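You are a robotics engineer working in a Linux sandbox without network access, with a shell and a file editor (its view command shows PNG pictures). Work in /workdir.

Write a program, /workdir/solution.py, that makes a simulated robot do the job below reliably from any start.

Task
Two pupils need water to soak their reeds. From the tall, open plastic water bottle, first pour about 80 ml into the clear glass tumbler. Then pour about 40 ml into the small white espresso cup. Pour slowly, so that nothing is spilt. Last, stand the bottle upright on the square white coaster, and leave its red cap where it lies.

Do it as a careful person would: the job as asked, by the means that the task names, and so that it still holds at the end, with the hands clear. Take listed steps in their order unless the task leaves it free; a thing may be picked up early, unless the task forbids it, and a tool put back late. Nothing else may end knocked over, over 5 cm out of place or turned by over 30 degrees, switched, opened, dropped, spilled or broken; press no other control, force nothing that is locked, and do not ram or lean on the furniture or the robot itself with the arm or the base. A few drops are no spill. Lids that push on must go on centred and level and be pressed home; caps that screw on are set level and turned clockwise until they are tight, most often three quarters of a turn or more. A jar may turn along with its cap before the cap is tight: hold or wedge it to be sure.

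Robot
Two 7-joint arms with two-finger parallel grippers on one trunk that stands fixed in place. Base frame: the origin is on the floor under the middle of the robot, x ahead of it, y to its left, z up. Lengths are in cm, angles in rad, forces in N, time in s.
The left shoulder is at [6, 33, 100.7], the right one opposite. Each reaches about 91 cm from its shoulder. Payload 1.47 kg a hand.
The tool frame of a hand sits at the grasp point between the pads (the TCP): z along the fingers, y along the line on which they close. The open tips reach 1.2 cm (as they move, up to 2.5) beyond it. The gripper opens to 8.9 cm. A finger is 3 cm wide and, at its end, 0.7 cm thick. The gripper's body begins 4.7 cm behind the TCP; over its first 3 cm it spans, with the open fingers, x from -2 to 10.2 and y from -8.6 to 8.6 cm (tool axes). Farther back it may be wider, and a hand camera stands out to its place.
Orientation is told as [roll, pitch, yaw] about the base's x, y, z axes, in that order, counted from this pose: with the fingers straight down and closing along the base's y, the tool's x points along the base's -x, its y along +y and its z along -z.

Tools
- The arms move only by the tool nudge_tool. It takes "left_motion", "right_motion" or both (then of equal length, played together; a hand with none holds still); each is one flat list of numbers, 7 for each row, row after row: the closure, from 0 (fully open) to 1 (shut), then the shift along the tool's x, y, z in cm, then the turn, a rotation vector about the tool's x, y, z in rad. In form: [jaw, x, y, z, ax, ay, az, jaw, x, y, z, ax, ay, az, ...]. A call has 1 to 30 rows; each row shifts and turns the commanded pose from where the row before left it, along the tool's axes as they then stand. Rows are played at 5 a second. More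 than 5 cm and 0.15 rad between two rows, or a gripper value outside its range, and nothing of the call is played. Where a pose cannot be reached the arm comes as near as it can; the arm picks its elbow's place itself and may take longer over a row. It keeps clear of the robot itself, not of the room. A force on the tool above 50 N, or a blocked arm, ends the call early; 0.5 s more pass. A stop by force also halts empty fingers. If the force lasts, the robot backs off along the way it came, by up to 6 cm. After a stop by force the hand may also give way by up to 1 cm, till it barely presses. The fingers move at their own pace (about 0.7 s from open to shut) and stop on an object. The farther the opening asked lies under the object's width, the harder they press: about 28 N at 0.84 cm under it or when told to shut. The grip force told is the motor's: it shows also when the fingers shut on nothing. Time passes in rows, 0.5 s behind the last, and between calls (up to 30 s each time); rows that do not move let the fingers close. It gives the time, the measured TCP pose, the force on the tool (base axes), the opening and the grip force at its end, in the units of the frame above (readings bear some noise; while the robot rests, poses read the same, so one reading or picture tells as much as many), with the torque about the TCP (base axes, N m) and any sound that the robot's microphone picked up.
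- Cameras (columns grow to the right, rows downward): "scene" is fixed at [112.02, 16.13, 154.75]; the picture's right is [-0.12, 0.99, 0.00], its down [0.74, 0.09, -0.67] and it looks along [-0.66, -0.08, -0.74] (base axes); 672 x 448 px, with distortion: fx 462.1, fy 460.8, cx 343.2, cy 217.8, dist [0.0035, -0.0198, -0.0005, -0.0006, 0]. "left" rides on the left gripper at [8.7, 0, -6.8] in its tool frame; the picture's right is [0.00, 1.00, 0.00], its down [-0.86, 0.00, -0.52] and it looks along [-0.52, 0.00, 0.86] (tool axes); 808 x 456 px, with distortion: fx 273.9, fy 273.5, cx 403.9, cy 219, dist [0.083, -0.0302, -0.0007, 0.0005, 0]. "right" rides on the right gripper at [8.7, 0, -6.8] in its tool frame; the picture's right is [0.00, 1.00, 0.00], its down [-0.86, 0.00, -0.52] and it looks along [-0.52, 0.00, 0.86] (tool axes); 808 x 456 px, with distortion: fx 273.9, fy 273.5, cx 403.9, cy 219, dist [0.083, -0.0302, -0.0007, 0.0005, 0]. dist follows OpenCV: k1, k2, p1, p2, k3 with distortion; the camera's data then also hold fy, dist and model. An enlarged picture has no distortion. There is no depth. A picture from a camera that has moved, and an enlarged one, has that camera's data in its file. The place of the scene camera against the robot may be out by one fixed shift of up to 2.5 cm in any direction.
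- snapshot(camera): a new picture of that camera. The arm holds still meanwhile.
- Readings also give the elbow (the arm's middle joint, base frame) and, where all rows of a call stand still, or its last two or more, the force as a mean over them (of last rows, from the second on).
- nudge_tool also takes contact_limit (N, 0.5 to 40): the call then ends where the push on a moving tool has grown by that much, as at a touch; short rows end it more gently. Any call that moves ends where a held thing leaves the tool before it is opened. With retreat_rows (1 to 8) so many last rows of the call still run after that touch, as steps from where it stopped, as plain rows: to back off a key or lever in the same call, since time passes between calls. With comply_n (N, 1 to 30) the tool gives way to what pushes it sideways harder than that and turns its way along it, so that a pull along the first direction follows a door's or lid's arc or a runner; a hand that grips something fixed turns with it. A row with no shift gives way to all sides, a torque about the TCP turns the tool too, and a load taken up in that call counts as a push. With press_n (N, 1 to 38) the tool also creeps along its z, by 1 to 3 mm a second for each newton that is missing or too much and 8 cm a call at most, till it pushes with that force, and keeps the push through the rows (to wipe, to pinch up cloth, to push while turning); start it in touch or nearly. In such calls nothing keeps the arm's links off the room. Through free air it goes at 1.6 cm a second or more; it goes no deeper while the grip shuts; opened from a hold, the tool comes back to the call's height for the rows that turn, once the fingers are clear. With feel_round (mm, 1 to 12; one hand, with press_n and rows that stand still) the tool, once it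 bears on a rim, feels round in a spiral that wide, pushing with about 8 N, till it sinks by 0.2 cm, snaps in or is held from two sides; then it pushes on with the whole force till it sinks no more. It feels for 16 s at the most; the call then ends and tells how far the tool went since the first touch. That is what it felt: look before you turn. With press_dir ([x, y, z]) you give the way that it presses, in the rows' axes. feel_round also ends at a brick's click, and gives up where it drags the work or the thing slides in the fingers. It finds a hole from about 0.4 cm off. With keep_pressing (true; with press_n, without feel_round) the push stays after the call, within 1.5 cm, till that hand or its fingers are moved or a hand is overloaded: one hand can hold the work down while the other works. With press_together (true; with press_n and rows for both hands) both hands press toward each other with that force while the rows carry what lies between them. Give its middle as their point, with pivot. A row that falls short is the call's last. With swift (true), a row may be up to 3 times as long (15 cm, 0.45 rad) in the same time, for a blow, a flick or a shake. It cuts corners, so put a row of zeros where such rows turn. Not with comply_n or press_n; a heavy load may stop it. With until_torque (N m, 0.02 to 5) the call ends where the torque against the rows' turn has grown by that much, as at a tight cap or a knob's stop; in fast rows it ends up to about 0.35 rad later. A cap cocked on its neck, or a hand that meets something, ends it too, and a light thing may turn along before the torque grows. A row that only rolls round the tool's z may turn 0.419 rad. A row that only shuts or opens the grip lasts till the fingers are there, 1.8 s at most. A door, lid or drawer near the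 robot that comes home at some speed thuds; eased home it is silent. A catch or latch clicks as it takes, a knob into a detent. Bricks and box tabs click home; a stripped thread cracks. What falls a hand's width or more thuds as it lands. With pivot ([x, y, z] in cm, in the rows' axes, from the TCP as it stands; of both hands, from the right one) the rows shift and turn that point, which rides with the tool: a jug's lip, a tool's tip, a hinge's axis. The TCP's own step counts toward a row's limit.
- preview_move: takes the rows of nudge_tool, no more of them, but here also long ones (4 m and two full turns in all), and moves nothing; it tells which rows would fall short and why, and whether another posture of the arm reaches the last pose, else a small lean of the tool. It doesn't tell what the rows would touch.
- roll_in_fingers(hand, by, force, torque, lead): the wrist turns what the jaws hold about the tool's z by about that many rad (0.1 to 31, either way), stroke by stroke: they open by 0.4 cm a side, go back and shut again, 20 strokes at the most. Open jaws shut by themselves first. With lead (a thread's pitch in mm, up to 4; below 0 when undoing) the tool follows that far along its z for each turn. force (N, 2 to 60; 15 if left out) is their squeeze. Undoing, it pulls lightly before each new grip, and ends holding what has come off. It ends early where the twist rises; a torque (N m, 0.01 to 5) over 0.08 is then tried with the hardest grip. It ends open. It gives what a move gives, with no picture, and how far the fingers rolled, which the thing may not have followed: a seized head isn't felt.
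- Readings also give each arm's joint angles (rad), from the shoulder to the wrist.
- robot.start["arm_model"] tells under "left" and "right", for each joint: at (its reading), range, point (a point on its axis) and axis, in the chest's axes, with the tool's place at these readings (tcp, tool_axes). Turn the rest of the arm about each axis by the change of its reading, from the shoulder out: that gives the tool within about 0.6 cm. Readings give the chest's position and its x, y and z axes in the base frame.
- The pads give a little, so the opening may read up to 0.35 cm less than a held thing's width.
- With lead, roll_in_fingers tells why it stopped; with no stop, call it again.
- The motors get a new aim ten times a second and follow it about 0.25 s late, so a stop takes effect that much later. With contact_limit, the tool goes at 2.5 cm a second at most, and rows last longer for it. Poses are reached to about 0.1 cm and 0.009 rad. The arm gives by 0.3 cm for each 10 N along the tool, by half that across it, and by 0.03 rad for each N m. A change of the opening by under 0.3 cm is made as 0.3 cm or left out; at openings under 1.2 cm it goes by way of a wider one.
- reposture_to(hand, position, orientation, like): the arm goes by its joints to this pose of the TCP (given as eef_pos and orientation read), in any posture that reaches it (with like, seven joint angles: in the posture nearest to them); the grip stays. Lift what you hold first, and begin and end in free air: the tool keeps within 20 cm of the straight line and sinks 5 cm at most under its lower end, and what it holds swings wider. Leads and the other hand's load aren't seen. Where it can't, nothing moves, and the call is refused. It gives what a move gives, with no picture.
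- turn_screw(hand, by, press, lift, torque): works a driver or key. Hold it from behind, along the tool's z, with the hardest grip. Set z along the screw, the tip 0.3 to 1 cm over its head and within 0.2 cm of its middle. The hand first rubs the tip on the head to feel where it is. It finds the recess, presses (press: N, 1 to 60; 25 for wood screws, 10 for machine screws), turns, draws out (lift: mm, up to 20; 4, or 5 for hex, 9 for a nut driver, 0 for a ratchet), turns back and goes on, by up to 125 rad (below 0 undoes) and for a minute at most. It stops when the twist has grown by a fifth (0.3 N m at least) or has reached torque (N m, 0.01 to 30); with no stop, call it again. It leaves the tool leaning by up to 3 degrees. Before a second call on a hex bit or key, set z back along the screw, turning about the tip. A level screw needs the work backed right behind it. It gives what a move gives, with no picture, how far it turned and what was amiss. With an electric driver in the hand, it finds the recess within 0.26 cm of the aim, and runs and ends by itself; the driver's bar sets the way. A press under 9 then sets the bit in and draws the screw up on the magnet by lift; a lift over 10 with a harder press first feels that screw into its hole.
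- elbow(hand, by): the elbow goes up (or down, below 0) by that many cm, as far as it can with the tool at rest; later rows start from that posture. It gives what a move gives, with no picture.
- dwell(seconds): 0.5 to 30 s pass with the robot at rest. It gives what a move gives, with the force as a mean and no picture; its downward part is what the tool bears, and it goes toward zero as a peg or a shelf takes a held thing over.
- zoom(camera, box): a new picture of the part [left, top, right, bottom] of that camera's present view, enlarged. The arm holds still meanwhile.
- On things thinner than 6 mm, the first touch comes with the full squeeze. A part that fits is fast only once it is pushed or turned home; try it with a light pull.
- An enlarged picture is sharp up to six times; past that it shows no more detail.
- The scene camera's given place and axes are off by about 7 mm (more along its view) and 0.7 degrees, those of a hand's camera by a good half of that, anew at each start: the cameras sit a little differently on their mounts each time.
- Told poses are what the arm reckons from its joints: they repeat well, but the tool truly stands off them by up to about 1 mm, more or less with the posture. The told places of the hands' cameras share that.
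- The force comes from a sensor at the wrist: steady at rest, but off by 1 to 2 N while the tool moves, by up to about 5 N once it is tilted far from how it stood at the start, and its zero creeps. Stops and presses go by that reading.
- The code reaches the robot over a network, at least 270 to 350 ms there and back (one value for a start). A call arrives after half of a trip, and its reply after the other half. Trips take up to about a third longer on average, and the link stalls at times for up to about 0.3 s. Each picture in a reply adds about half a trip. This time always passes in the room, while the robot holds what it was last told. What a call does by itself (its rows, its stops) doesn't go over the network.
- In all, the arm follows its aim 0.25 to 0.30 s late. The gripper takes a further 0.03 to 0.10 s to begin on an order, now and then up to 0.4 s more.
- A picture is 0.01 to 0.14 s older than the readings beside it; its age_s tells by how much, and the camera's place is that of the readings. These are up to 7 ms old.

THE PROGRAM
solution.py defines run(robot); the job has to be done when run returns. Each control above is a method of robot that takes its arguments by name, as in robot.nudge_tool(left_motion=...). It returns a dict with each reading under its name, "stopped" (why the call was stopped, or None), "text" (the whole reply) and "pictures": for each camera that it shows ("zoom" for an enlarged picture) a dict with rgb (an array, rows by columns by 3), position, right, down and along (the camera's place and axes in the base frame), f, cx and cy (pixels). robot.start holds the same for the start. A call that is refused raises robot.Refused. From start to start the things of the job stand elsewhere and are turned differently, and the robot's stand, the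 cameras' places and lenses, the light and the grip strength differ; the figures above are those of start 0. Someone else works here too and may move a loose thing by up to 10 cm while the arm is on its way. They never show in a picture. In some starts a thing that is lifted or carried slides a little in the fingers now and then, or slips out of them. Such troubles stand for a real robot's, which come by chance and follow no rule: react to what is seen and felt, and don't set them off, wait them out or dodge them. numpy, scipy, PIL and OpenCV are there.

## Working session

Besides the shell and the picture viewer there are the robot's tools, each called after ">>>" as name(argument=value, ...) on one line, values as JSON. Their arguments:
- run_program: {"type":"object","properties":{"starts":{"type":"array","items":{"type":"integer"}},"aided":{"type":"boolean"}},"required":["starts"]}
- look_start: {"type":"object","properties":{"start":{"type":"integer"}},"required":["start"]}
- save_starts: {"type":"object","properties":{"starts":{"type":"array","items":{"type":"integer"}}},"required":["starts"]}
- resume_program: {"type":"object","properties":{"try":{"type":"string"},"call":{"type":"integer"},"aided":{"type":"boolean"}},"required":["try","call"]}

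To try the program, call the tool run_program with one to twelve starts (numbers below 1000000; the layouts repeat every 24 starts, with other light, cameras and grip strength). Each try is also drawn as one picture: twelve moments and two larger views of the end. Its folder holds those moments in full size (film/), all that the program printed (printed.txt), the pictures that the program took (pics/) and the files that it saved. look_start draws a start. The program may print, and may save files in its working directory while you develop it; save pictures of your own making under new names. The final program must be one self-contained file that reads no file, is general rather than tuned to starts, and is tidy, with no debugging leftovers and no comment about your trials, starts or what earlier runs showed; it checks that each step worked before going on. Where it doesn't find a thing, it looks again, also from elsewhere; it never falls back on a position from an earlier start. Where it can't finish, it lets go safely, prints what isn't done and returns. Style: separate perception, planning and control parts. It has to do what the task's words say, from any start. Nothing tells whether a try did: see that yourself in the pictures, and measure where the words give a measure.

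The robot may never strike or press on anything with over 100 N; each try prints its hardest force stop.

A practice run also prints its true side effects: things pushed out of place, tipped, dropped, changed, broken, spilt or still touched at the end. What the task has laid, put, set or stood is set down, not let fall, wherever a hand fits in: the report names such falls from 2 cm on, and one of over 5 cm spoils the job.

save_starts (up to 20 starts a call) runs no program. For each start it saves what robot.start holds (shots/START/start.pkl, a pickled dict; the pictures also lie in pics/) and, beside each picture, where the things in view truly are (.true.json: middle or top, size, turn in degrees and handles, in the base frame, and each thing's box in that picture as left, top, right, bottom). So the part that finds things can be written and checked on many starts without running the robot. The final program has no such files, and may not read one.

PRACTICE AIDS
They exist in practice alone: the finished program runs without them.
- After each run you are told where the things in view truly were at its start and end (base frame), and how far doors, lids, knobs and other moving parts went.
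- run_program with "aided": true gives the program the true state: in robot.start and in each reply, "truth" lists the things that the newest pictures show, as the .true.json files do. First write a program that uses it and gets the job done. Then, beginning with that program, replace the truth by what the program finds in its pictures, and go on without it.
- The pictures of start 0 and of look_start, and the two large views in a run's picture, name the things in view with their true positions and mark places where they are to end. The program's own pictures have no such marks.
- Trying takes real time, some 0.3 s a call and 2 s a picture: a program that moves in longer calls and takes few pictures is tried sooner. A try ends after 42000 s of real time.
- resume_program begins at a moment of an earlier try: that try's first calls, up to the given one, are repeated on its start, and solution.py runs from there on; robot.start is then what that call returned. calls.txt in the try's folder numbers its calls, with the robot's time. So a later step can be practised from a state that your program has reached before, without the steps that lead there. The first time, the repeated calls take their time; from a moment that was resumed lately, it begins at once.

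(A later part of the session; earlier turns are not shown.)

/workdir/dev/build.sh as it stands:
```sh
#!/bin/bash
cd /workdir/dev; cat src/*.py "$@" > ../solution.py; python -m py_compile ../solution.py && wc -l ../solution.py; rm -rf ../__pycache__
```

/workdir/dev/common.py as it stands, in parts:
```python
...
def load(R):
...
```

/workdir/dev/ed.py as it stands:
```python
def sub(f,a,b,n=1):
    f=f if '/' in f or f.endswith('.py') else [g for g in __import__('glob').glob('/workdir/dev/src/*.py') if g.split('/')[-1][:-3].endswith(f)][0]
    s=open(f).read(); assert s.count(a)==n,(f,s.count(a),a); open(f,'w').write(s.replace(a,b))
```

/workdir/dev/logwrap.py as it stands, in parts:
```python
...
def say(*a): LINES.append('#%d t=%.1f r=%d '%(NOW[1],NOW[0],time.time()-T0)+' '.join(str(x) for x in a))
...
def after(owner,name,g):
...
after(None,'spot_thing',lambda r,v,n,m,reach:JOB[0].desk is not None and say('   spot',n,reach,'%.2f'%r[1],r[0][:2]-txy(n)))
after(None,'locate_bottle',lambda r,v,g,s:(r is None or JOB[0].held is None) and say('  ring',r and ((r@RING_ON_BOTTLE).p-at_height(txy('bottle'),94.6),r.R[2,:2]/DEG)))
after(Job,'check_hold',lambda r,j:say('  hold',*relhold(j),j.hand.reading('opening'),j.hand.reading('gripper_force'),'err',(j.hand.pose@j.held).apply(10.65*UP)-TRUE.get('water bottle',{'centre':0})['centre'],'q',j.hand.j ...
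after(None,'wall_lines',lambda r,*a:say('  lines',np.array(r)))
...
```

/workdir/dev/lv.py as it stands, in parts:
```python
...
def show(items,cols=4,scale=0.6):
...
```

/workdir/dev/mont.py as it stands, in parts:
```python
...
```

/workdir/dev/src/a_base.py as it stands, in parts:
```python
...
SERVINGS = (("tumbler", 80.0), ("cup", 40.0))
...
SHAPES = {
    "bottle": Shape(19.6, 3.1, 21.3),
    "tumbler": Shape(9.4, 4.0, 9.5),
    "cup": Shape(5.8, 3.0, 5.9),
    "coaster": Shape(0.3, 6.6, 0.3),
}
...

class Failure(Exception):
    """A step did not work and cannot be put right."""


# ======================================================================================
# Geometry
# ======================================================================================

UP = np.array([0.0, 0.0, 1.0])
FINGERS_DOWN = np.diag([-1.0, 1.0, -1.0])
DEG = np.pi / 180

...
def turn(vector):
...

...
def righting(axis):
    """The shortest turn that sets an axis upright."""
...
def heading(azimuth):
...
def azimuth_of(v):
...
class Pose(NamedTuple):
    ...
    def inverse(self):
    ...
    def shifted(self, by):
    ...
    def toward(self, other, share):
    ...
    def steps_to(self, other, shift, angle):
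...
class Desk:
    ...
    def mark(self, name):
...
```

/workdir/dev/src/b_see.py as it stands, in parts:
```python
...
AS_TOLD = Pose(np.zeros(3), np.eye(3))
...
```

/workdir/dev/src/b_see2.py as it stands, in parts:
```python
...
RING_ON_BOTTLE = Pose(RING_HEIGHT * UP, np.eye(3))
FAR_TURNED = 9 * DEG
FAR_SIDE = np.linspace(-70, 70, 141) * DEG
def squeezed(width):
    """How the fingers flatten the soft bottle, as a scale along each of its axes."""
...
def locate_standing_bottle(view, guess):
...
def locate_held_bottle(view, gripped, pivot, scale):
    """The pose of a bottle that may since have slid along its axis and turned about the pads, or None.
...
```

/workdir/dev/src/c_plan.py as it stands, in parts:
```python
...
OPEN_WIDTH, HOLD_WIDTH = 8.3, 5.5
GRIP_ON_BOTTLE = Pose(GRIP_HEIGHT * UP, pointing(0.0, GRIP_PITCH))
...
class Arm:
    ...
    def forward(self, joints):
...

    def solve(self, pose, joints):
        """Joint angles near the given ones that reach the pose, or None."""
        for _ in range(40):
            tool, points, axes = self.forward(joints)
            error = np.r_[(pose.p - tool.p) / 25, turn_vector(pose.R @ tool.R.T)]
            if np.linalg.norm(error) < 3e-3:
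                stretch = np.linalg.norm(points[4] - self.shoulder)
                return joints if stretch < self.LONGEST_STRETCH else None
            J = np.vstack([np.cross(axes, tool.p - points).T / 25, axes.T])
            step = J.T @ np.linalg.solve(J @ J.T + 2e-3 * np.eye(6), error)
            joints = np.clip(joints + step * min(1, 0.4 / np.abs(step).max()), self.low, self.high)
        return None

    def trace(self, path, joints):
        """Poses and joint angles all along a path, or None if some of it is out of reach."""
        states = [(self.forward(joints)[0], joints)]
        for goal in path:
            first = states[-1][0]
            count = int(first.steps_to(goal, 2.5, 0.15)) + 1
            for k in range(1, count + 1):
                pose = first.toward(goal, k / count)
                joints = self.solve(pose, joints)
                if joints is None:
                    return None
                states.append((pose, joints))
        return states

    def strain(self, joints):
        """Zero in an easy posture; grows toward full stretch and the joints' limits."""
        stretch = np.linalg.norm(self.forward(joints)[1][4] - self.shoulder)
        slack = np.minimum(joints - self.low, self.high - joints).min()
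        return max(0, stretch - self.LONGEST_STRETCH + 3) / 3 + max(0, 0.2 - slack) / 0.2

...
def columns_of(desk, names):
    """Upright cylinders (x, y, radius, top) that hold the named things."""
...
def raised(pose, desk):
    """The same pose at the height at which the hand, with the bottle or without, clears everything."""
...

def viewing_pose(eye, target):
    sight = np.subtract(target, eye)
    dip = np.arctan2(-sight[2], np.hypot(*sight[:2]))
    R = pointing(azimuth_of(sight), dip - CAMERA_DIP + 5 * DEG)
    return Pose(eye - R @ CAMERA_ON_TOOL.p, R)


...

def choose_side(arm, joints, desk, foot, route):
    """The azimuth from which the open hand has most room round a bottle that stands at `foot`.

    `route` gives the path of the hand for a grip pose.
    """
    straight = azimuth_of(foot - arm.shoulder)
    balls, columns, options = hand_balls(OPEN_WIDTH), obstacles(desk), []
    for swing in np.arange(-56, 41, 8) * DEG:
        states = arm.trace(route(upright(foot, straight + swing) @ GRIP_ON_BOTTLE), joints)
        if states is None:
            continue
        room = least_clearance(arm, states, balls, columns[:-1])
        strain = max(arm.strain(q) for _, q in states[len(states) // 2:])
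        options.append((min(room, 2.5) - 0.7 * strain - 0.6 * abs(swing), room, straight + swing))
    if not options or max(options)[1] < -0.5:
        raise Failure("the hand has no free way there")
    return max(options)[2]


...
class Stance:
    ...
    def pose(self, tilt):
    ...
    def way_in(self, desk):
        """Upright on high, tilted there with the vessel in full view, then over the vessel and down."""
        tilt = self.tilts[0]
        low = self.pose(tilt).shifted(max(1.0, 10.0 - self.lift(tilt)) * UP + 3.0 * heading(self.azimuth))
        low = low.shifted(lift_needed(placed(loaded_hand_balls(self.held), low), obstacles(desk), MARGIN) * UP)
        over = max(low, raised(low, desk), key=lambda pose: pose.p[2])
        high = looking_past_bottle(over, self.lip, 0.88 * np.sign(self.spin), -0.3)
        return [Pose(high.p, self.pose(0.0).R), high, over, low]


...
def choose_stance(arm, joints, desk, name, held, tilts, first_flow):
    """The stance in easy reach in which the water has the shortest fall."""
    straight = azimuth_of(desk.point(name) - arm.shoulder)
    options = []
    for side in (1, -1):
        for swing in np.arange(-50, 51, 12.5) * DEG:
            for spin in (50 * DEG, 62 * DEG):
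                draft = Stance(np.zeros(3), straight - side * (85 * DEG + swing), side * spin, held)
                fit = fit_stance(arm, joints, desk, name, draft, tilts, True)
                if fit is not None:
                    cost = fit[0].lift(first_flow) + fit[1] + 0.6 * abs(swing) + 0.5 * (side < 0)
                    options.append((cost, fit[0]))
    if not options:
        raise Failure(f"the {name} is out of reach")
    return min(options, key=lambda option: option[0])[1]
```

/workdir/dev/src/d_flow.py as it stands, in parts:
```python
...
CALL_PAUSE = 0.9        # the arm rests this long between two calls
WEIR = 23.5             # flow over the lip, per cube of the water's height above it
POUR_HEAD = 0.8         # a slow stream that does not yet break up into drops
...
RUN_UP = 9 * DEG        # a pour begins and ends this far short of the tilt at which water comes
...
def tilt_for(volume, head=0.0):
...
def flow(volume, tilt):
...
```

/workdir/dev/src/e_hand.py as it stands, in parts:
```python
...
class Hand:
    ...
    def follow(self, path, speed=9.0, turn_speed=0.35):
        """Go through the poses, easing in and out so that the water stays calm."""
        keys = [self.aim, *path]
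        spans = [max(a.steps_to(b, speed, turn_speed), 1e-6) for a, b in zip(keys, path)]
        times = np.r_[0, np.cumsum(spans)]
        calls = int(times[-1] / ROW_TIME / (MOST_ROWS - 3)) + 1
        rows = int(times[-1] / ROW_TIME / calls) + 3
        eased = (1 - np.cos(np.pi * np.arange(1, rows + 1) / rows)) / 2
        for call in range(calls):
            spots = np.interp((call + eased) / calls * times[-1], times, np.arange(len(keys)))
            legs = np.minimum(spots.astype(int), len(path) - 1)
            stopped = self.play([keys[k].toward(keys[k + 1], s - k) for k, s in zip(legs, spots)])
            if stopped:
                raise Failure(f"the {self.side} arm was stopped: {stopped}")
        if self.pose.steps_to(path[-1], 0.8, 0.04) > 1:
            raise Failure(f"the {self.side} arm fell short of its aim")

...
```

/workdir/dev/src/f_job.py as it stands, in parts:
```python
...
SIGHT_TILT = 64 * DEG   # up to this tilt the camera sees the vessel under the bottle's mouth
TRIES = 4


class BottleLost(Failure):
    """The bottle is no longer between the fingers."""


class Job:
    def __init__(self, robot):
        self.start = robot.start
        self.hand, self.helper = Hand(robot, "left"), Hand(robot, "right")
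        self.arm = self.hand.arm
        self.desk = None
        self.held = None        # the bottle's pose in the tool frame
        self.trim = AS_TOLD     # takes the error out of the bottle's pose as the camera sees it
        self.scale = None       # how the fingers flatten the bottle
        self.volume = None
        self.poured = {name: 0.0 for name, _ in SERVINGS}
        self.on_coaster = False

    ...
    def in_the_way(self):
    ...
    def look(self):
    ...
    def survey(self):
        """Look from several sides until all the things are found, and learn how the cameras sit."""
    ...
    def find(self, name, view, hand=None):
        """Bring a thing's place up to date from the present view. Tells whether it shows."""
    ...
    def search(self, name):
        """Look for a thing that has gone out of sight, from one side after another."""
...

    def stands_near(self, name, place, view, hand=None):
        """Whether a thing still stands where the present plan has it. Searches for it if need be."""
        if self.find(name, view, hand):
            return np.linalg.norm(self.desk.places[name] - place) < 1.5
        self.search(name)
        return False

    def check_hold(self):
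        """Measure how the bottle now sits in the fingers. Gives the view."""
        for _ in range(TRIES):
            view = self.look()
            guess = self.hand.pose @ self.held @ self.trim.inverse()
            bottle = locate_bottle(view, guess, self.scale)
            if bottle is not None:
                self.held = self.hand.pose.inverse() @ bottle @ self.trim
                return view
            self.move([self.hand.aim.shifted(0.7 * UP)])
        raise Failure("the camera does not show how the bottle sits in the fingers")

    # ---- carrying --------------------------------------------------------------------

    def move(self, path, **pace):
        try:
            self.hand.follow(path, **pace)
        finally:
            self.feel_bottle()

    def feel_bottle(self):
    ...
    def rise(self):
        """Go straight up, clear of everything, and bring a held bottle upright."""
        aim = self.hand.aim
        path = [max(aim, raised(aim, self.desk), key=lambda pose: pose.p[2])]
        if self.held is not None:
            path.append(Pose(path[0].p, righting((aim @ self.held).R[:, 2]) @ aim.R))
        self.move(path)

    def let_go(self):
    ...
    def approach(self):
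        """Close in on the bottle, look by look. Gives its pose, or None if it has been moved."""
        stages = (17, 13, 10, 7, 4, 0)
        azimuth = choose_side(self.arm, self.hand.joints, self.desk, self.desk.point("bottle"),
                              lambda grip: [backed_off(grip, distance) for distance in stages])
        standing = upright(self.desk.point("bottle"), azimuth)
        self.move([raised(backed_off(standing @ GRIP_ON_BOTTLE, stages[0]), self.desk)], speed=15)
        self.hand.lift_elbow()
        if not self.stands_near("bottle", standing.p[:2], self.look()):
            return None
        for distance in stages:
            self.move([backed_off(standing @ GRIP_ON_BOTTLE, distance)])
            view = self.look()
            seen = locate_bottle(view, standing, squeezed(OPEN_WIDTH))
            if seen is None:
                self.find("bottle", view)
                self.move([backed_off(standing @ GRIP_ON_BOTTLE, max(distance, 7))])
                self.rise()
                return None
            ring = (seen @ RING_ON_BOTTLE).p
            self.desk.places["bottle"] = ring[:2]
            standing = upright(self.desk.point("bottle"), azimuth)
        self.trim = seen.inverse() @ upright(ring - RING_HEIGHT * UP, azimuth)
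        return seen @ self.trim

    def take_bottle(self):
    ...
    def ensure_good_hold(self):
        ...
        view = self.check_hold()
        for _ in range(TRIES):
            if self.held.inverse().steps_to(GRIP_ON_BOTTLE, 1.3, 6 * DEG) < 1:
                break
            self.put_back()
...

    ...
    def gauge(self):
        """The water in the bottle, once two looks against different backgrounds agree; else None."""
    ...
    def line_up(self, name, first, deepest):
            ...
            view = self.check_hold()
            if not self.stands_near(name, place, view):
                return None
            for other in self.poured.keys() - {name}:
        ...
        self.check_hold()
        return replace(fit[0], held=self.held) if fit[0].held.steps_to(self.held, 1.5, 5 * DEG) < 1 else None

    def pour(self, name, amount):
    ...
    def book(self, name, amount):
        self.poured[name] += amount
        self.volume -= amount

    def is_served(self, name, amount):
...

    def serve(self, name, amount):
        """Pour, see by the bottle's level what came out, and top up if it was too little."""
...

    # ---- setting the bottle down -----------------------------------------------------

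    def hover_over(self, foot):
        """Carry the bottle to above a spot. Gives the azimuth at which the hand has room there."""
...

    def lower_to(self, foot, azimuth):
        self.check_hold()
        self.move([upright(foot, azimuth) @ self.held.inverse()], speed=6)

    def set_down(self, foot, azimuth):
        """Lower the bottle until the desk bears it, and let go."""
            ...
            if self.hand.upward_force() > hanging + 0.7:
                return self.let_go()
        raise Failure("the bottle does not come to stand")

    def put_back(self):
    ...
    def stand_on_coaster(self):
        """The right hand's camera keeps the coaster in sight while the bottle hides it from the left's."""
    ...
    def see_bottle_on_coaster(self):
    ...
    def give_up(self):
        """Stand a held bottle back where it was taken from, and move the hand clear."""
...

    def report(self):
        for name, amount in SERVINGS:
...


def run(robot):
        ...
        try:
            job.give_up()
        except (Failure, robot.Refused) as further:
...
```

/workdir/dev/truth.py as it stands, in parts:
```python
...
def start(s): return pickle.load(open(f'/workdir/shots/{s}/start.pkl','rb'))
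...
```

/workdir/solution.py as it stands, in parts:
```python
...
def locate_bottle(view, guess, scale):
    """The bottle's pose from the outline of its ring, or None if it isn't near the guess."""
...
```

View /workdir/dev/m1.png

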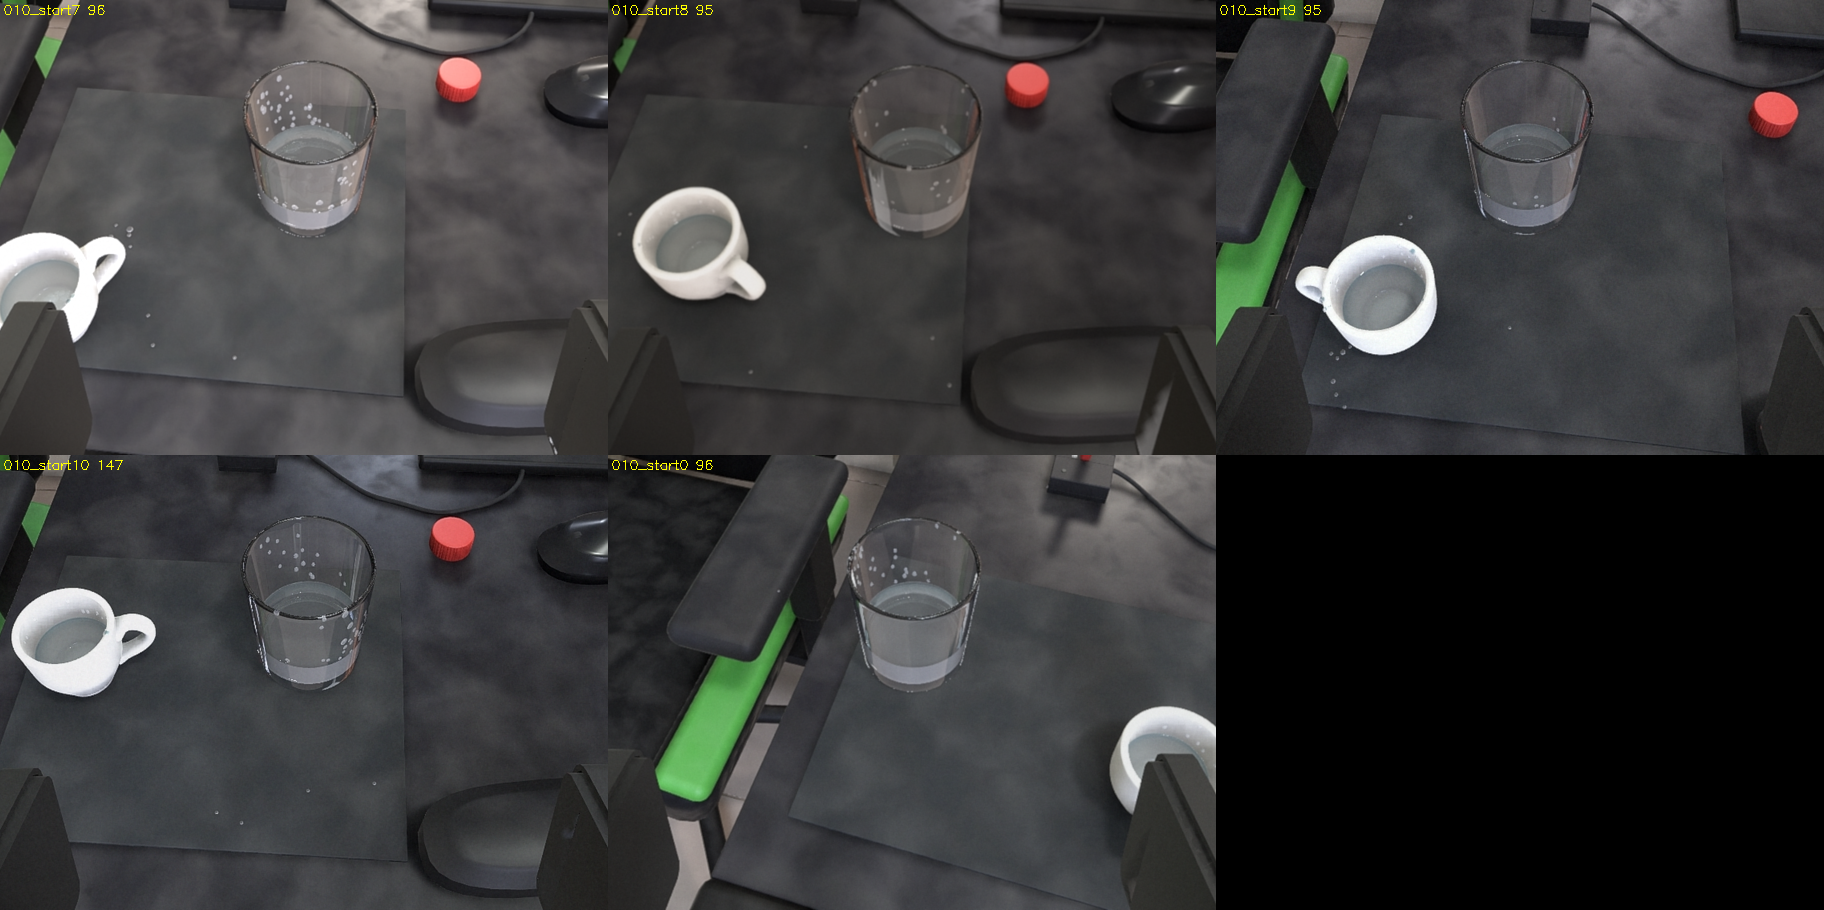

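```bash
cd /workdir/dev; python - <<'E'
from ed import sub
sub('flow','WEIR = 23.5 ','WEIR = 24.3 ')
sub('see2','FAR_TURNED = 9 * DEG','FAR_TURNED = 18 * DEG')
sub('base','''class Failure(Exception):
    """A step did not work and cannot be put right."""
''','''class Failure(Exception):
    """A step did not work."""


class Setback(Failure):
    """A step did not work, but may once the bottle has been taken anew."""


class BottleLost(Setback):
    """The bottle is no longer between the fingers."""
''')
sub('job','''

class BottleLost(Failure):
    """The bottle is no longer between the fingers."""
''','')
sub('hand','raise Failure(f"the {self.side} arm fell short','raise Setback(f"the {self.side} arm fell short')
sub('plan','''                stretch = np.linalg.norm(points[4] - self.shoulder)
                return joints if stretch < self.LONGEST_STRETCH else None
''','''                return joints
''')
sub('plan','''    def solve(self''','''    def stretch(self, joints):
        return np.linalg.norm(self.forward(joints)[1][4] - self.shoulder)

    def solve(self''')
sub('plan','''        states = [(self.forward(joints)[0], joints)]
''','''        states = [(self.forward(joints)[0], joints)]
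        longest = max(self.LONGEST_STRETCH, self.stretch(joints) + 0.3)
''')
sub('plan','''                if joints is None:
                    return None
                states.append''','''                if joints is None or self.stretch(joints) > longest:
                    return None
                states.append''')
sub('plan','''        stretch = np.linalg.norm(self.forward(joints)[1][4] - self.shoulder)
        slack''','''        slack''')
sub('plan','max(0, stretch - self','max(0, self.stretch(joints) - self')
sub('plan','raise Failure(f"the {name} is out of reach")','raise Setback(f"the {name} is out of reach")')
sub('plan','''def choose_side(''','''def way_up(arm, joints, desk, pose, held):
    """Straight up and then upright, drawing in toward the shoulder as far as the arm needs it."""
    top, straight = at_least_raised(pose, desk), azimuth_of(pose.p - arm.shoulder)
    carrying = Pose(top.p, turn(straight * UP) @ held.R.T)
    for back in np.arange(0, 25, 3):
        inward = -back * heading(straight)
        path = [pose.toward(top, 0.6), top.shifted(inward / 3), carrying.shifted(inward)]
        states = arm.trace(path, joints)
        if states and arm.stretch(states[-1][1]) < arm.LONGEST_STRETCH - 2:
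            return path
    return [top, carrying]


def choose_side(''')
sub('plan','''def viewing_pose(''','''def at_least_raised(pose, desk):
    return max(pose, raised(pose, desk), key=lambda option: option.p[2])


def viewing_pose(''')
sub('plan','over = max(low, raised(low, desk), key=lambda pose: pose.p[2])','over = at_least_raised(low, desk)')
sub('job','''        aim = self.hand.aim
        path = [max(aim, raised(aim, self.desk), key=lambda pose: pose.p[2])]
        if self.held is not None:
            path.append(Pose(path[0].p, righting((aim @ self.held).R[:, 2]) @ aim.R))
        self.move(path)
''','''        if self.held is None:
            self.move([at_least_raised(self.hand.aim, self.desk)])
        else:
            self.move(way_up(self.arm, self.hand.joints, self.desk, self.hand.aim, self.held))
''')
sub('job','''        self.trim = AS_TOLD     # takes''','''        self.gripped = None     # the same as the camera saw it when the fingers closed
        self.trim = AS_TOLD     # takes''')
sub('job','''        self.volume = None
''','''        self.volume = None
        self.last_served = None
''')
s=open('src/f_job.py').read(); a=s.index('    def check_hold'); b=s.index('    # ---- carrying')
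s=s[:a]+'''    def see_hold(self):
        """Measure how the bottle now sits in the fingers. Gives the view, or None if that doesn't show."""
        view, tool = self.look(), self.hand.pose
        bottle = locate_held_bottle(view, tool @ self.gripped, tool.p, self.scale)
        if bottle is None:
            return None
        self.held = tool.inverse() @ bottle @ self.trim
        return view

    def check_hold(self):
        for _ in range(TRIES):
            view = self.see_hold()
            if view is not None:
                return view
            self.move([self.hand.aim.shifted(0.7 * UP)])
        raise Setback("the camera does not show how the bottle sits in the fingers")

    def has_slipped(self, slide=1.3, angle=6 * DEG):
        return self.held.inverse().steps_to(GRIP_ON_BOTTLE, slide, angle) > 1

'''+s[b:]
a=s.index('    def serve('); b=s.index('    # ---- setting the')
s=s[:a]+'''    def take_stock(self):
        """Gauge the bottle, and correct by it the amount that was last poured."""
        left = self.gauge()
        if self.last_served is None:
            if left is None:
                raise Setback("the water level in the bottle cannot be read")
            self.volume = left
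        elif left is None:
            print(f"The level cannot be read; the amount in the {self.last_served} is reckoned from the flow.")
        else:
            self.book(self.last_served, self.volume - left)

    def serve(self, name, amount):
        """Pour, see by the bottle's level what came out, and top up if it was too little."""
        for _ in range(TRIES):
            if self.is_served(name, amount):
                return
            wanted = amount - self.poured[name]
            if self.volume < wanted + 5:
                raise Failure("there is too little water in the bottle")
            self.pour(name, wanted)
            self.take_stock()
        if not self.is_served(name, amount):
            raise Failure(f"too little water runs into the {name}")

'''+s[b:]
a=s.index('    def do('); b=s.index('    def report(')
s=s[:a]+'''    def attempt(self):
        """Take the bottle and do what is still to be done."""
        self.take_bottle()
        if not self.is_served(*SERVINGS[-1]):
            self.take_stock()
            for name, amount in SERVINGS:
                self.serve(name, amount)
        self.stand_on_coaster()
        self.on_coaster = self.see_bottle_on_coaster()
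        if not self.on_coaster:
            raise Setback("the bottle does not stand on the middle of the coaster")

    def do(self):
        self.survey()
        for again in range(TRIES + 2):
            try:
                if again:
                    self.free_hand()
                    self.search("bottle")
                return self.attempt()
            except Setback as setback:
                print(f"Setback: {setback}.")
        raise Failure("there were too many setbacks")

    def free_hand(self):
        """Stand a held bottle back where it was taken from, and move the hand clear."""
        if self.desk is not None:
            self.rise()
        if self.held is not None:
            self.put_back()

'''+s[b:]
open('src/f_job.py','w').write(s)
sub('job','job.give_up()','job.free_hand()')
sub('job','''            self.held = None
            raise BottleLost("the bottle slipped''','''            self.let_go()
            raise Setback("the bottle slipped''')
sub('base','''

class BottleLost(Setback):
    """The bottle is no longer between the fingers."""
''','')
sub('job','''        self.poured[name] += amount
''','''        self.last_served = name
        self.poured[name] += amount
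''')
sub('job','locate_bottle(view, standing, squeezed(OPEN_WIDTH))','locate_standing_bottle(view, standing)')
sub('job','''        self.held = self.hand.pose.inverse() @ bottle
''','''        self.held = self.hand.pose.inverse() @ bottle
        self.gripped = self.held @ self.trim.inverse()
''')
sub('job','''            if self.held.inverse().steps_to(GRIP_ON_BOTTLE, 1.3, 6 * DEG) < 1:
''','''            if not self.has_slipped():
''')
sub('job','''            if not self.stands_near(name, place, view):
''','''            if self.has_slipped(*SLIP_AT_POUR) or not self.stands_near(name, place, view):
''')
sub('job','''        return replace(fit[0], held=self.held) if fit[0].held.steps_to(self.held, 1.5, 5 * DEG) < 1 else None
''','''        if self.has_slipped(*SLIP_AT_POUR) or fit[0].held.steps_to(self.held, 1.5, 5 * DEG) > 1:
            return None
        return replace(fit[0], held=self.held)
''')
sub('job','TRIES = 4\n','SLIP_AT_POUR = (1.8, 11 * DEG)      # the most that the bottle may have slid and turned in the fingers\nTRIES = 4\n')
sub('job','''    def lower_to(self, foot, azimuth):
        self.check_hold()
''','''    def lower_to(self, foot, azimuth):
        self.see_hold()
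''')
sub('logwrap.py',"after(None,'locate_bottle',lambda r,v,g,s:","after(None,'locate_standing_bottle',lambda r,v,g:")
sub('logwrap.py',"after(Job,'check_hold',lambda r,j:say('  hold',","after(Job,'see_hold',lambda r,j:say('  hold' if r else '  hold NONE',")
E
sed -n '/---- taking the bottle/,/---- the whole/p' src/f_job.py; python - <<'E'
import json,glob
seen={}
for f in sorted(glob.glob('/workdir/shots/*/pics/*.true.json')):
    d=json.load(open(f))
    for t in (d if isinstance(d,list) else d.get('things',d)):
        if f.split('/')[3]=='0': seen[t['name']]={k:t.get(k) for k in ('centre','size','foot_top_z','handles')}
for k,v in seen.items():
    if 'chair' in k or 'arm' in k or 'desk' in k: print(k,v)
E
```

```text
    # ---- taking the bottle -----------------------------------------------------------

    def approach(self):
        """Close in on the bottle, look by look. Gives its pose, or None if it has been moved."""
        stages = (17, 13, 10, 7, 4, 0)
        azimuth = choose_side(self.arm, self.hand.joints, self.desk, self.desk.point("bottle"),
                              lambda grip: [backed_off(grip, distance) for distance in stages])
        standing = upright(self.desk.point("bottle"), azimuth)
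        self.move([raised(backed_off(standing @ GRIP_ON_BOTTLE, stages[0]), self.desk)], speed=15)
        self.hand.lift_elbow()
        if not self.stands_near("bottle", standing.p[:2], self.look()):
            return None
        for distance in stages:
            self.move([backed_off(standing @ GRIP_ON_BOTTLE, distance)])
            view = self.look()
            seen = locate_standing_bottle(view, standing)
            if seen is None:
                self.find("bottle", view)
                self.move([backed_off(standing @ GRIP_ON_BOTTLE, max(distance, 7))])
                self.rise()
                return None
            ring = (seen @ RING_ON_BOTTLE).p
            self.desk.places["bottle"] = ring[:2]
            standing = upright(self.desk.point("bottle"), azimuth)
        self.trim = seen.inverse() @ upright(ring - RING_HEIGHT * UP, azimuth)
        return seen @ self.trim

    def take_bottle(self):
        self.hand.open_to(OPEN_WIDTH)
        for _ in range(TRIES):
            bottle = self.approach()
            if bottle is not None:
                break
        else:
            raise Failure("could not get the fingers round the bottle")
        self.move([bottle @ GRIP_ON_BOTTLE])
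        for width in (6.6, 6.1, 5.6, 5.1):
            self.hand.open_to(width)
        self.held = self.hand.pose.inverse() @ bottle
        self.gripped = self.held @ self.trim.inverse()
        self.feel_bottle()
        self.scale = squeezed(squeezed_width(self.look(), bottle @ self.trim.inverse(), self.hand.reading("opening")))
        self.move([self.hand.aim.shifted(1.5 * UP)], speed=3)
        self.check_hold()
        self.rise()

    def ensure_good_hold(self):
        """Take the bottle anew if it has slid or turned too far in the fingers. Gives the last view."""
        view = self.check_hold()
        for _ in range(TRIES):
            if not self.has_slipped():
                break
            self.put_back()
            self.take_bottle()
            view = self.check_hold()
        return view

    # ---- pouring ---------------------------------------------------------------------

    def gauge(self):
        """The water in the bottle, once two looks against different backgrounds agree; else None."""
        readings = []
        for swing in (14, -28, -12, 26, 14, -21):
            view = self.ensure_good_hold()
            bottle = self.hand.pose @ self.held
            wall = far_wall(bottle, self.scale, np.array([[0.0], [SHOULDER + 0.5]]))
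            level = water_level(self.hand.look_closer(view, wall), bottle, self.scale)
            if level is not None:
                readings.append(volume_at_level(level))
                alike = [volume for volume in readings if abs(volume - readings[-1]) < 3]
                if len(alike) > 1:
                    return np.mean(alike)
            aim = self.hand.aim
            inward = 0.0 if level is not None else at_height(self.desk.point("bottle") - aim.p, 0) / 2
            other = Pose(aim.p + inward, turn(swing * DEG * UP) @ righting(bottle.R[:, 2]) @ aim.R)
            if self.arm.trace([other], self.hand.joints):
                self.move([other])
        return None

    def line_up(self, name, first, deepest):
        """Bring the lip over the vessel. Gives the stance, or None if the vessel or the bottle shifted."""
        place = self.desk.places[name]
        tilts = np.linspace(min(SIGHT_TILT, first - 4 * DEG), deepest, 9)
        stance = choose_stance(self.arm, self.hand.joints, self.desk, name, self.held, tilts, first + RUN_UP)
        way = stance.way_in(self.desk)
        for leg in (way[:2], way[2:]):
            self.move(leg)
            view = self.check_hold()
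            if self.has_slipped(*SLIP_AT_POUR) or not self.stands_near(name, place, view):
                return None
            for other in self.poured.keys() - {name}:
                self.find(other, view)
        fit = fit_stance(self.arm, self.hand.joints, self.desk, name, replace(stance, held=self.held), tilts, False)
        if fit is None:
            return None
        self.move(fit[0].run_up(first), speed=6, turn_speed=0.2)
        self.check_hold()
        if self.has_slipped(*SLIP_AT_POUR) or fit[0].held.steps_to(self.held, 1.5, 5 * DEG) > 1:
            return None
        return replace(fit[0], held=self.held)

    def pour(self, name, amount):
        tilts = plan_tilts(self.volume, amount)
        for _ in range(TRIES):
            stance = self.line_up(name, tilts[0], tilts.max())
            if stance is not None:
                break
            self.rise()
            self.ensure_good_hold()
        else:
            raise Failure(f"could not bring the bottle over the {name}")
        for first in range(0, len(tilts), MOST_ROWS):
            if self.hand.play([stance.pose(tilt) for tilt in tilts[first:first + MOST_ROWS]]):
                break
        self.book(name, amount)
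        self.feel_bottle()
        self.move(stance.run_up(tilts[0])[::-1] + stance.way_in(self.desk)[-1:], speed=7, turn_speed=0.25)
        place = self.desk.places[name]
        if self.find(name, self.check_hold()) and np.linalg.norm(self.desk.places[name] - place) > 1.5:
            print(f"The {name} was moved during the pour; some water may have missed it.")
        self.rise()

    def book(self, name, amount):
        self.last_served = name
        self.poured[name] += amount
        self.volume -= amount

    def is_served(self, name, amount):
        return self.poured[name] > amount - max(5.0, 0.09 * amount)

    def take_stock(self):
        """Gauge the bottle, and correct by it the amount that was last poured."""
        left = self.gauge()
        if self.last_served is None:
            if left is None:
                raise Setback("the water level in the bottle cannot be read")
            self.volume = left
        elif left is None:
            print(f"The level cannot be read; the amount in the {self.last_served} is reckoned from the flow.")
        else:
            self.book(self.last_served, self.volume - left)

    def serve(self, name, amount):
        """Pour, see by the bottle's level what came out, and top up if it was too little."""
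        for _ in range(TRIES):
            if self.is_served(name, amount):
                return
            wanted = amount - self.poured[name]
            if self.volume < wanted + 5:
                raise Failure("there is too little water in the bottle")
            self.pour(name, wanted)
            self.take_stock()
        if not self.is_served(name, amount):
            raise Failure(f"too little water runs into the {name}")

    # ---- setting the bottle down -----------------------------------------------------

    def hover_over(self, foot):
        """Carry the bottle to above a spot. Gives the azimuth at which the hand has room there."""
        def route(grip):
            return [raised(grip, self.desk), grip, backed_off(grip, 6), raised(backed_off(grip, 8), self.desk)]
        azimuth = choose_side(self.arm, self.hand.joints, self.desk, foot, route)
        self.move([raised(upright(foot, azimuth) @ self.held.inverse(), self.desk)])
        return azimuth

    def lower_to(self, foot, azimuth):
        self.see_hold()
        self.move([upright(foot, azimuth) @ self.held.inverse()], speed=6)

    def set_down(self, foot, azimuth):
        """Lower the bottle until the desk bears it, and let go."""
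        self.lower_to(foot + 1.5 * UP, azimuth)
        hanging, lowest = self.hand.upward_force(), self.hand.aim.p[2] - 2.5
        for _ in range(TRIES):
            drops = np.arange(0.1, max(self.hand.aim.p[2] - lowest, 0.15), 0.1)
            self.hand.play([self.hand.aim.shifted(-drop * UP) for drop in drops], contact_limit=3)
            if self.hand.upward_force() > hanging + 0.7:
                return self.let_go()
        raise Failure("the bottle does not come to stand")

    def put_back(self):
        foot = self.desk.point("bottle")
        self.set_down(foot, self.hover_over(foot))

    def stand_on_coaster(self):
        """The right hand's camera keeps the coaster in sight while the bottle hides it from the left's."""
        for _ in range(TRIES):
            place = self.desk.places["coaster"]
            azimuth = self.hover_over(self.desk.mark("coaster"))
            if self.stands_near("coaster", place, self.helper.look(self.in_the_way()), self.helper):
                self.lower_to(self.desk.mark("coaster") + 5 * UP, azimuth)
                self.find("coaster", self.helper.look(self.in_the_way()), self.helper)
                if np.linalg.norm(self.desk.places["coaster"] - place) < 1.5:
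                    return self.set_down(self.desk.mark("coaster"), azimuth)
            self.rise()
        raise Failure("could not bring the bottle over the coaster")

    def see_bottle_on_coaster(self):
        self.desk.places["bottle"] = self.desk.places["coaster"]
        view = self.look()
        self.find("coaster", view)
        if not self.find("bottle", view):
            self.search("bottle")
        return np.linalg.norm(self.desk.places["bottle"] - self.desk.places["coaster"]) < 1.6

    # ---- the whole -------------------------------------------------------------------
```

```bash
cd /workdir/dev; python - <<'E'
from common import *
calls,L=load('010_start0')
T=calls[-1][2]['true']
for k,t in T.items(): print(k,{a:b for a,b in t.items() if a not in('name','box','tilt')} if 'key' not in k and 'button' not in k else '')
E
```

```text
water bottle {'centre': [46.7, 0.6, 85.9], 'size': [6.2, 6.2, 21.3], 'yaw': 122.0, 'foot_top_z': [75.3, 96.6]}
tumbler {'centre': [85.3, 23.5, 79.9], 'size': [8.0, 7.8, 9.2], 'yaw': 139.0, 'foot_top_z': [75.3, 84.5]}
espresso cup {'centre': [68.3, 16.8, 78.1], 'size': [8.4, 6.0, 5.6], 'yaw': 133.0, 'foot_top_z': [75.3, 80.9], 'handles': [[65.7, 19.6, 79.0]]}
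coaster {'centre': [46.7, 0.7, 75.1], 'size': [8.5, 10.0, 0.3], 'yaw': 57.0, 'foot_top_z': [75.0, 75.3]}
cork phone stand {'centre': [53.7, -9.2, 81.6], 'size': [7.5, 11.0, 13.2], 'yaw': 60.0, 'foot_top_z': [75.0, 88.2]}
glasses case {'centre': [55.5, 11.0, 76.8], 'size': [15.0, 6.0, 3.6], 'yaw': 53.0, 'foot_top_z': [75.0, 78.6]}
computer mouse {'centre': [66.5, -10.6, 76.8], 'size': [6.0, 10.2, 3.6], 'yaw': 145.0, 'foot_top_z': [75.0, 78.6]}
bottle cap {'centre': [75.0, -2.8, 75.8], 'size': [3.3, 3.3, 1.6], 'yaw': 45.0, 'foot_top_z': [75.0, 76.6]}
black laptop print key 
black laptop backup key 
black laptop power button 
black laptop send key 
black laptop end key 
black laptop right key 
black laptop lid {'centre': [75.9, -36.5, 88.2], 'handles': [[74.4, -38.1, 99.5]], 'moves': 'turns', 'axis': [0.71, -0.71, 0.0], 'pivot': [77.7, -34.8, 77.0], 'now': 101.0, 'shut_open': [0.0, 130.0]}
black laptop delete key 
mouse mat {'centre': [77.1, 19.1, 75.1], 'size': [26.0, 22.0, 0.3], 'yaw': 45.0, 'foot_top_z': [75.0, 75.3]}
usb stick {'centre': [94.8, 1.4, 78.5], 'size': [1.8, 0.9, 5.7], 'yaw': 135.0, 'foot_top_z': [75.6, 81.3]}
usb hub cord {'centre': [82.0, -4.6, 75.3], 'corners': [[75.4, -10.1, 75.3], [76.1, -13.2, 75.9], [92.9, -0.4, 75.8], [92.9, -0.4, 75.8]], 'top_z': 75.9}
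usb hub {'centre': [94.8, 1.4, 75.9], 'size': [7.0, 5.0, 1.8], 'yaw': 135.0, 'foot_top_z': [75.0, 76.8]}
gaming chair left armrest {'centre': [108.8, 25.5, 64.0], 'handles': [[102.5, 31.8, 68.0]], 'moves': 'slides', 'axis': [0.0, 0.0, 1.0], 'now': -0.0, 'shut_open': [0.0, 7.0]}
```

```bash
cd /workdir/dev; python - <<'E'
from ed import sub
s=open('src/f_job.py').read(); a=s.index('    def stands_near'); b=s.index('    def see_hold')
s=s[:a]+'''    def has_moved(self, name, place):
        return np.linalg.norm(self.desk.places[name] - place) > 1.5

    def is_as_planned(self, name, view):
        """Whether a thing, and the vessels if they show, still stand where they did."""
        before = dict(self.desk.places)
        if not self.find(name, view):
            self.search(name)
            return False
        for other in self.poured.keys() - {name}:
            self.find(other, view)
        return not any(self.has_moved(*entry) for entry in before.items())

'''+s[b:]
a=s.index('    def stand_on_coaster'); b=s.index('    def see_bottle_on')
s=s[:a]+'''    def watch_coaster(self):
        """The right hand's camera keeps the coaster in sight while the bottle hides it from the left's."""
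        return self.find("coaster", self.helper.look(self.in_the_way()), self.helper)

    def stand_on_coaster(self):
        for again in range(TRIES):
            place = self.desk.places["coaster"]
            azimuth = self.hover_over(self.desk.mark("coaster"))
            if not self.watch_coaster() and not again:
                self.search("coaster")
            elif not self.has_moved("coaster", place):
                self.lower_to(self.desk.mark("coaster") + 5 * UP, azimuth)
                self.watch_coaster()
                if not self.has_moved("coaster", place):
                    return self.set_down(self.desk.mark("coaster"), azimuth)
                self.rise()
        raise Failure("could not bring the bottle over the coaster")

'''+s[b:]
open('src/f_job.py','w').write(s)
sub('job','self.stands_near("bottle", standing.p[:2], self.look())','self.is_as_planned("bottle", self.look())')
sub('job','''not self.stands_near(name, place, view):
                return None
            for other in self.poured.keys() - {name}:
                self.find(other, view)
''','''not self.is_as_planned(name, view):
                return None
''')
sub('job','''        place = self.desk.places[name]
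        tilts = np.lin''','''        tilts = np.lin''')
sub('job','np.linalg.norm(self.desk.places[name] - place) > 1.5:\n            print','self.has_moved(name, place):\n            print')
sub('job','''return np.linalg.norm(self.desk.places["bottle"] - self.desk.places["coaster"]) < 1.6''','''return not self.has_moved("bottle", self.desk.places["coaster"])''')
E
cat > dry.py <<'E'
_pt=plan_tilts
def plan_tilts(v,a):
    class A(np.ndarray):
        def max(s): return top
    top=_pt(v,a).max(); return np.array([tilt_for(JOB[0].volume)-RUN_UP-2*DEG]*2).view(A)
def _book(j,name,amount): j.poured[name]+=amount
Job.book=_book
E
cat > fake.py <<'E'
RNG=[None]; FAKED=set()
def _shift(j,name):
    if name in FAKED: return
    FAKED.add(name)
    if RNG[0] is None: RNG[0]=np.random.default_rng(int(abs(j.start['left_eef_pos'][0])*100))
    for _ in range(100):
        d=RNG[0].uniform(7,10)*heading(RNG[0].uniform(0,7))[:2]; p=j.desk.places[name]+d
        cols=np.vstack([columns_of(j.desk,[n for n in SHAPES if n!=name]),j.desk.clutter])
        if (np.linalg.norm(cols[:,:2]-p,axis=1)-cols[:,2]).min()>SHAPES[name].radius+0.5: break
    j.desk.places[name]=p; say('FAKE',name,d,p)
def before(owner,name,g):
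    f=getattr(owner,name)
    def w(*a,**k): g(*a,**k); return f(*a,**k)
    setattr(owner,name,w)
before(Job,'approach',lambda j:_shift(j,'bottle'))
before(Job,'pour',lambda j,n,a:_shift(j,n))
before(Job,'stand_on_coaster',lambda j:_shift(j,'coaster'))
E
./build.sh logwrap.py dry.py fake.py
```

```text
1514 ../solution.py
```

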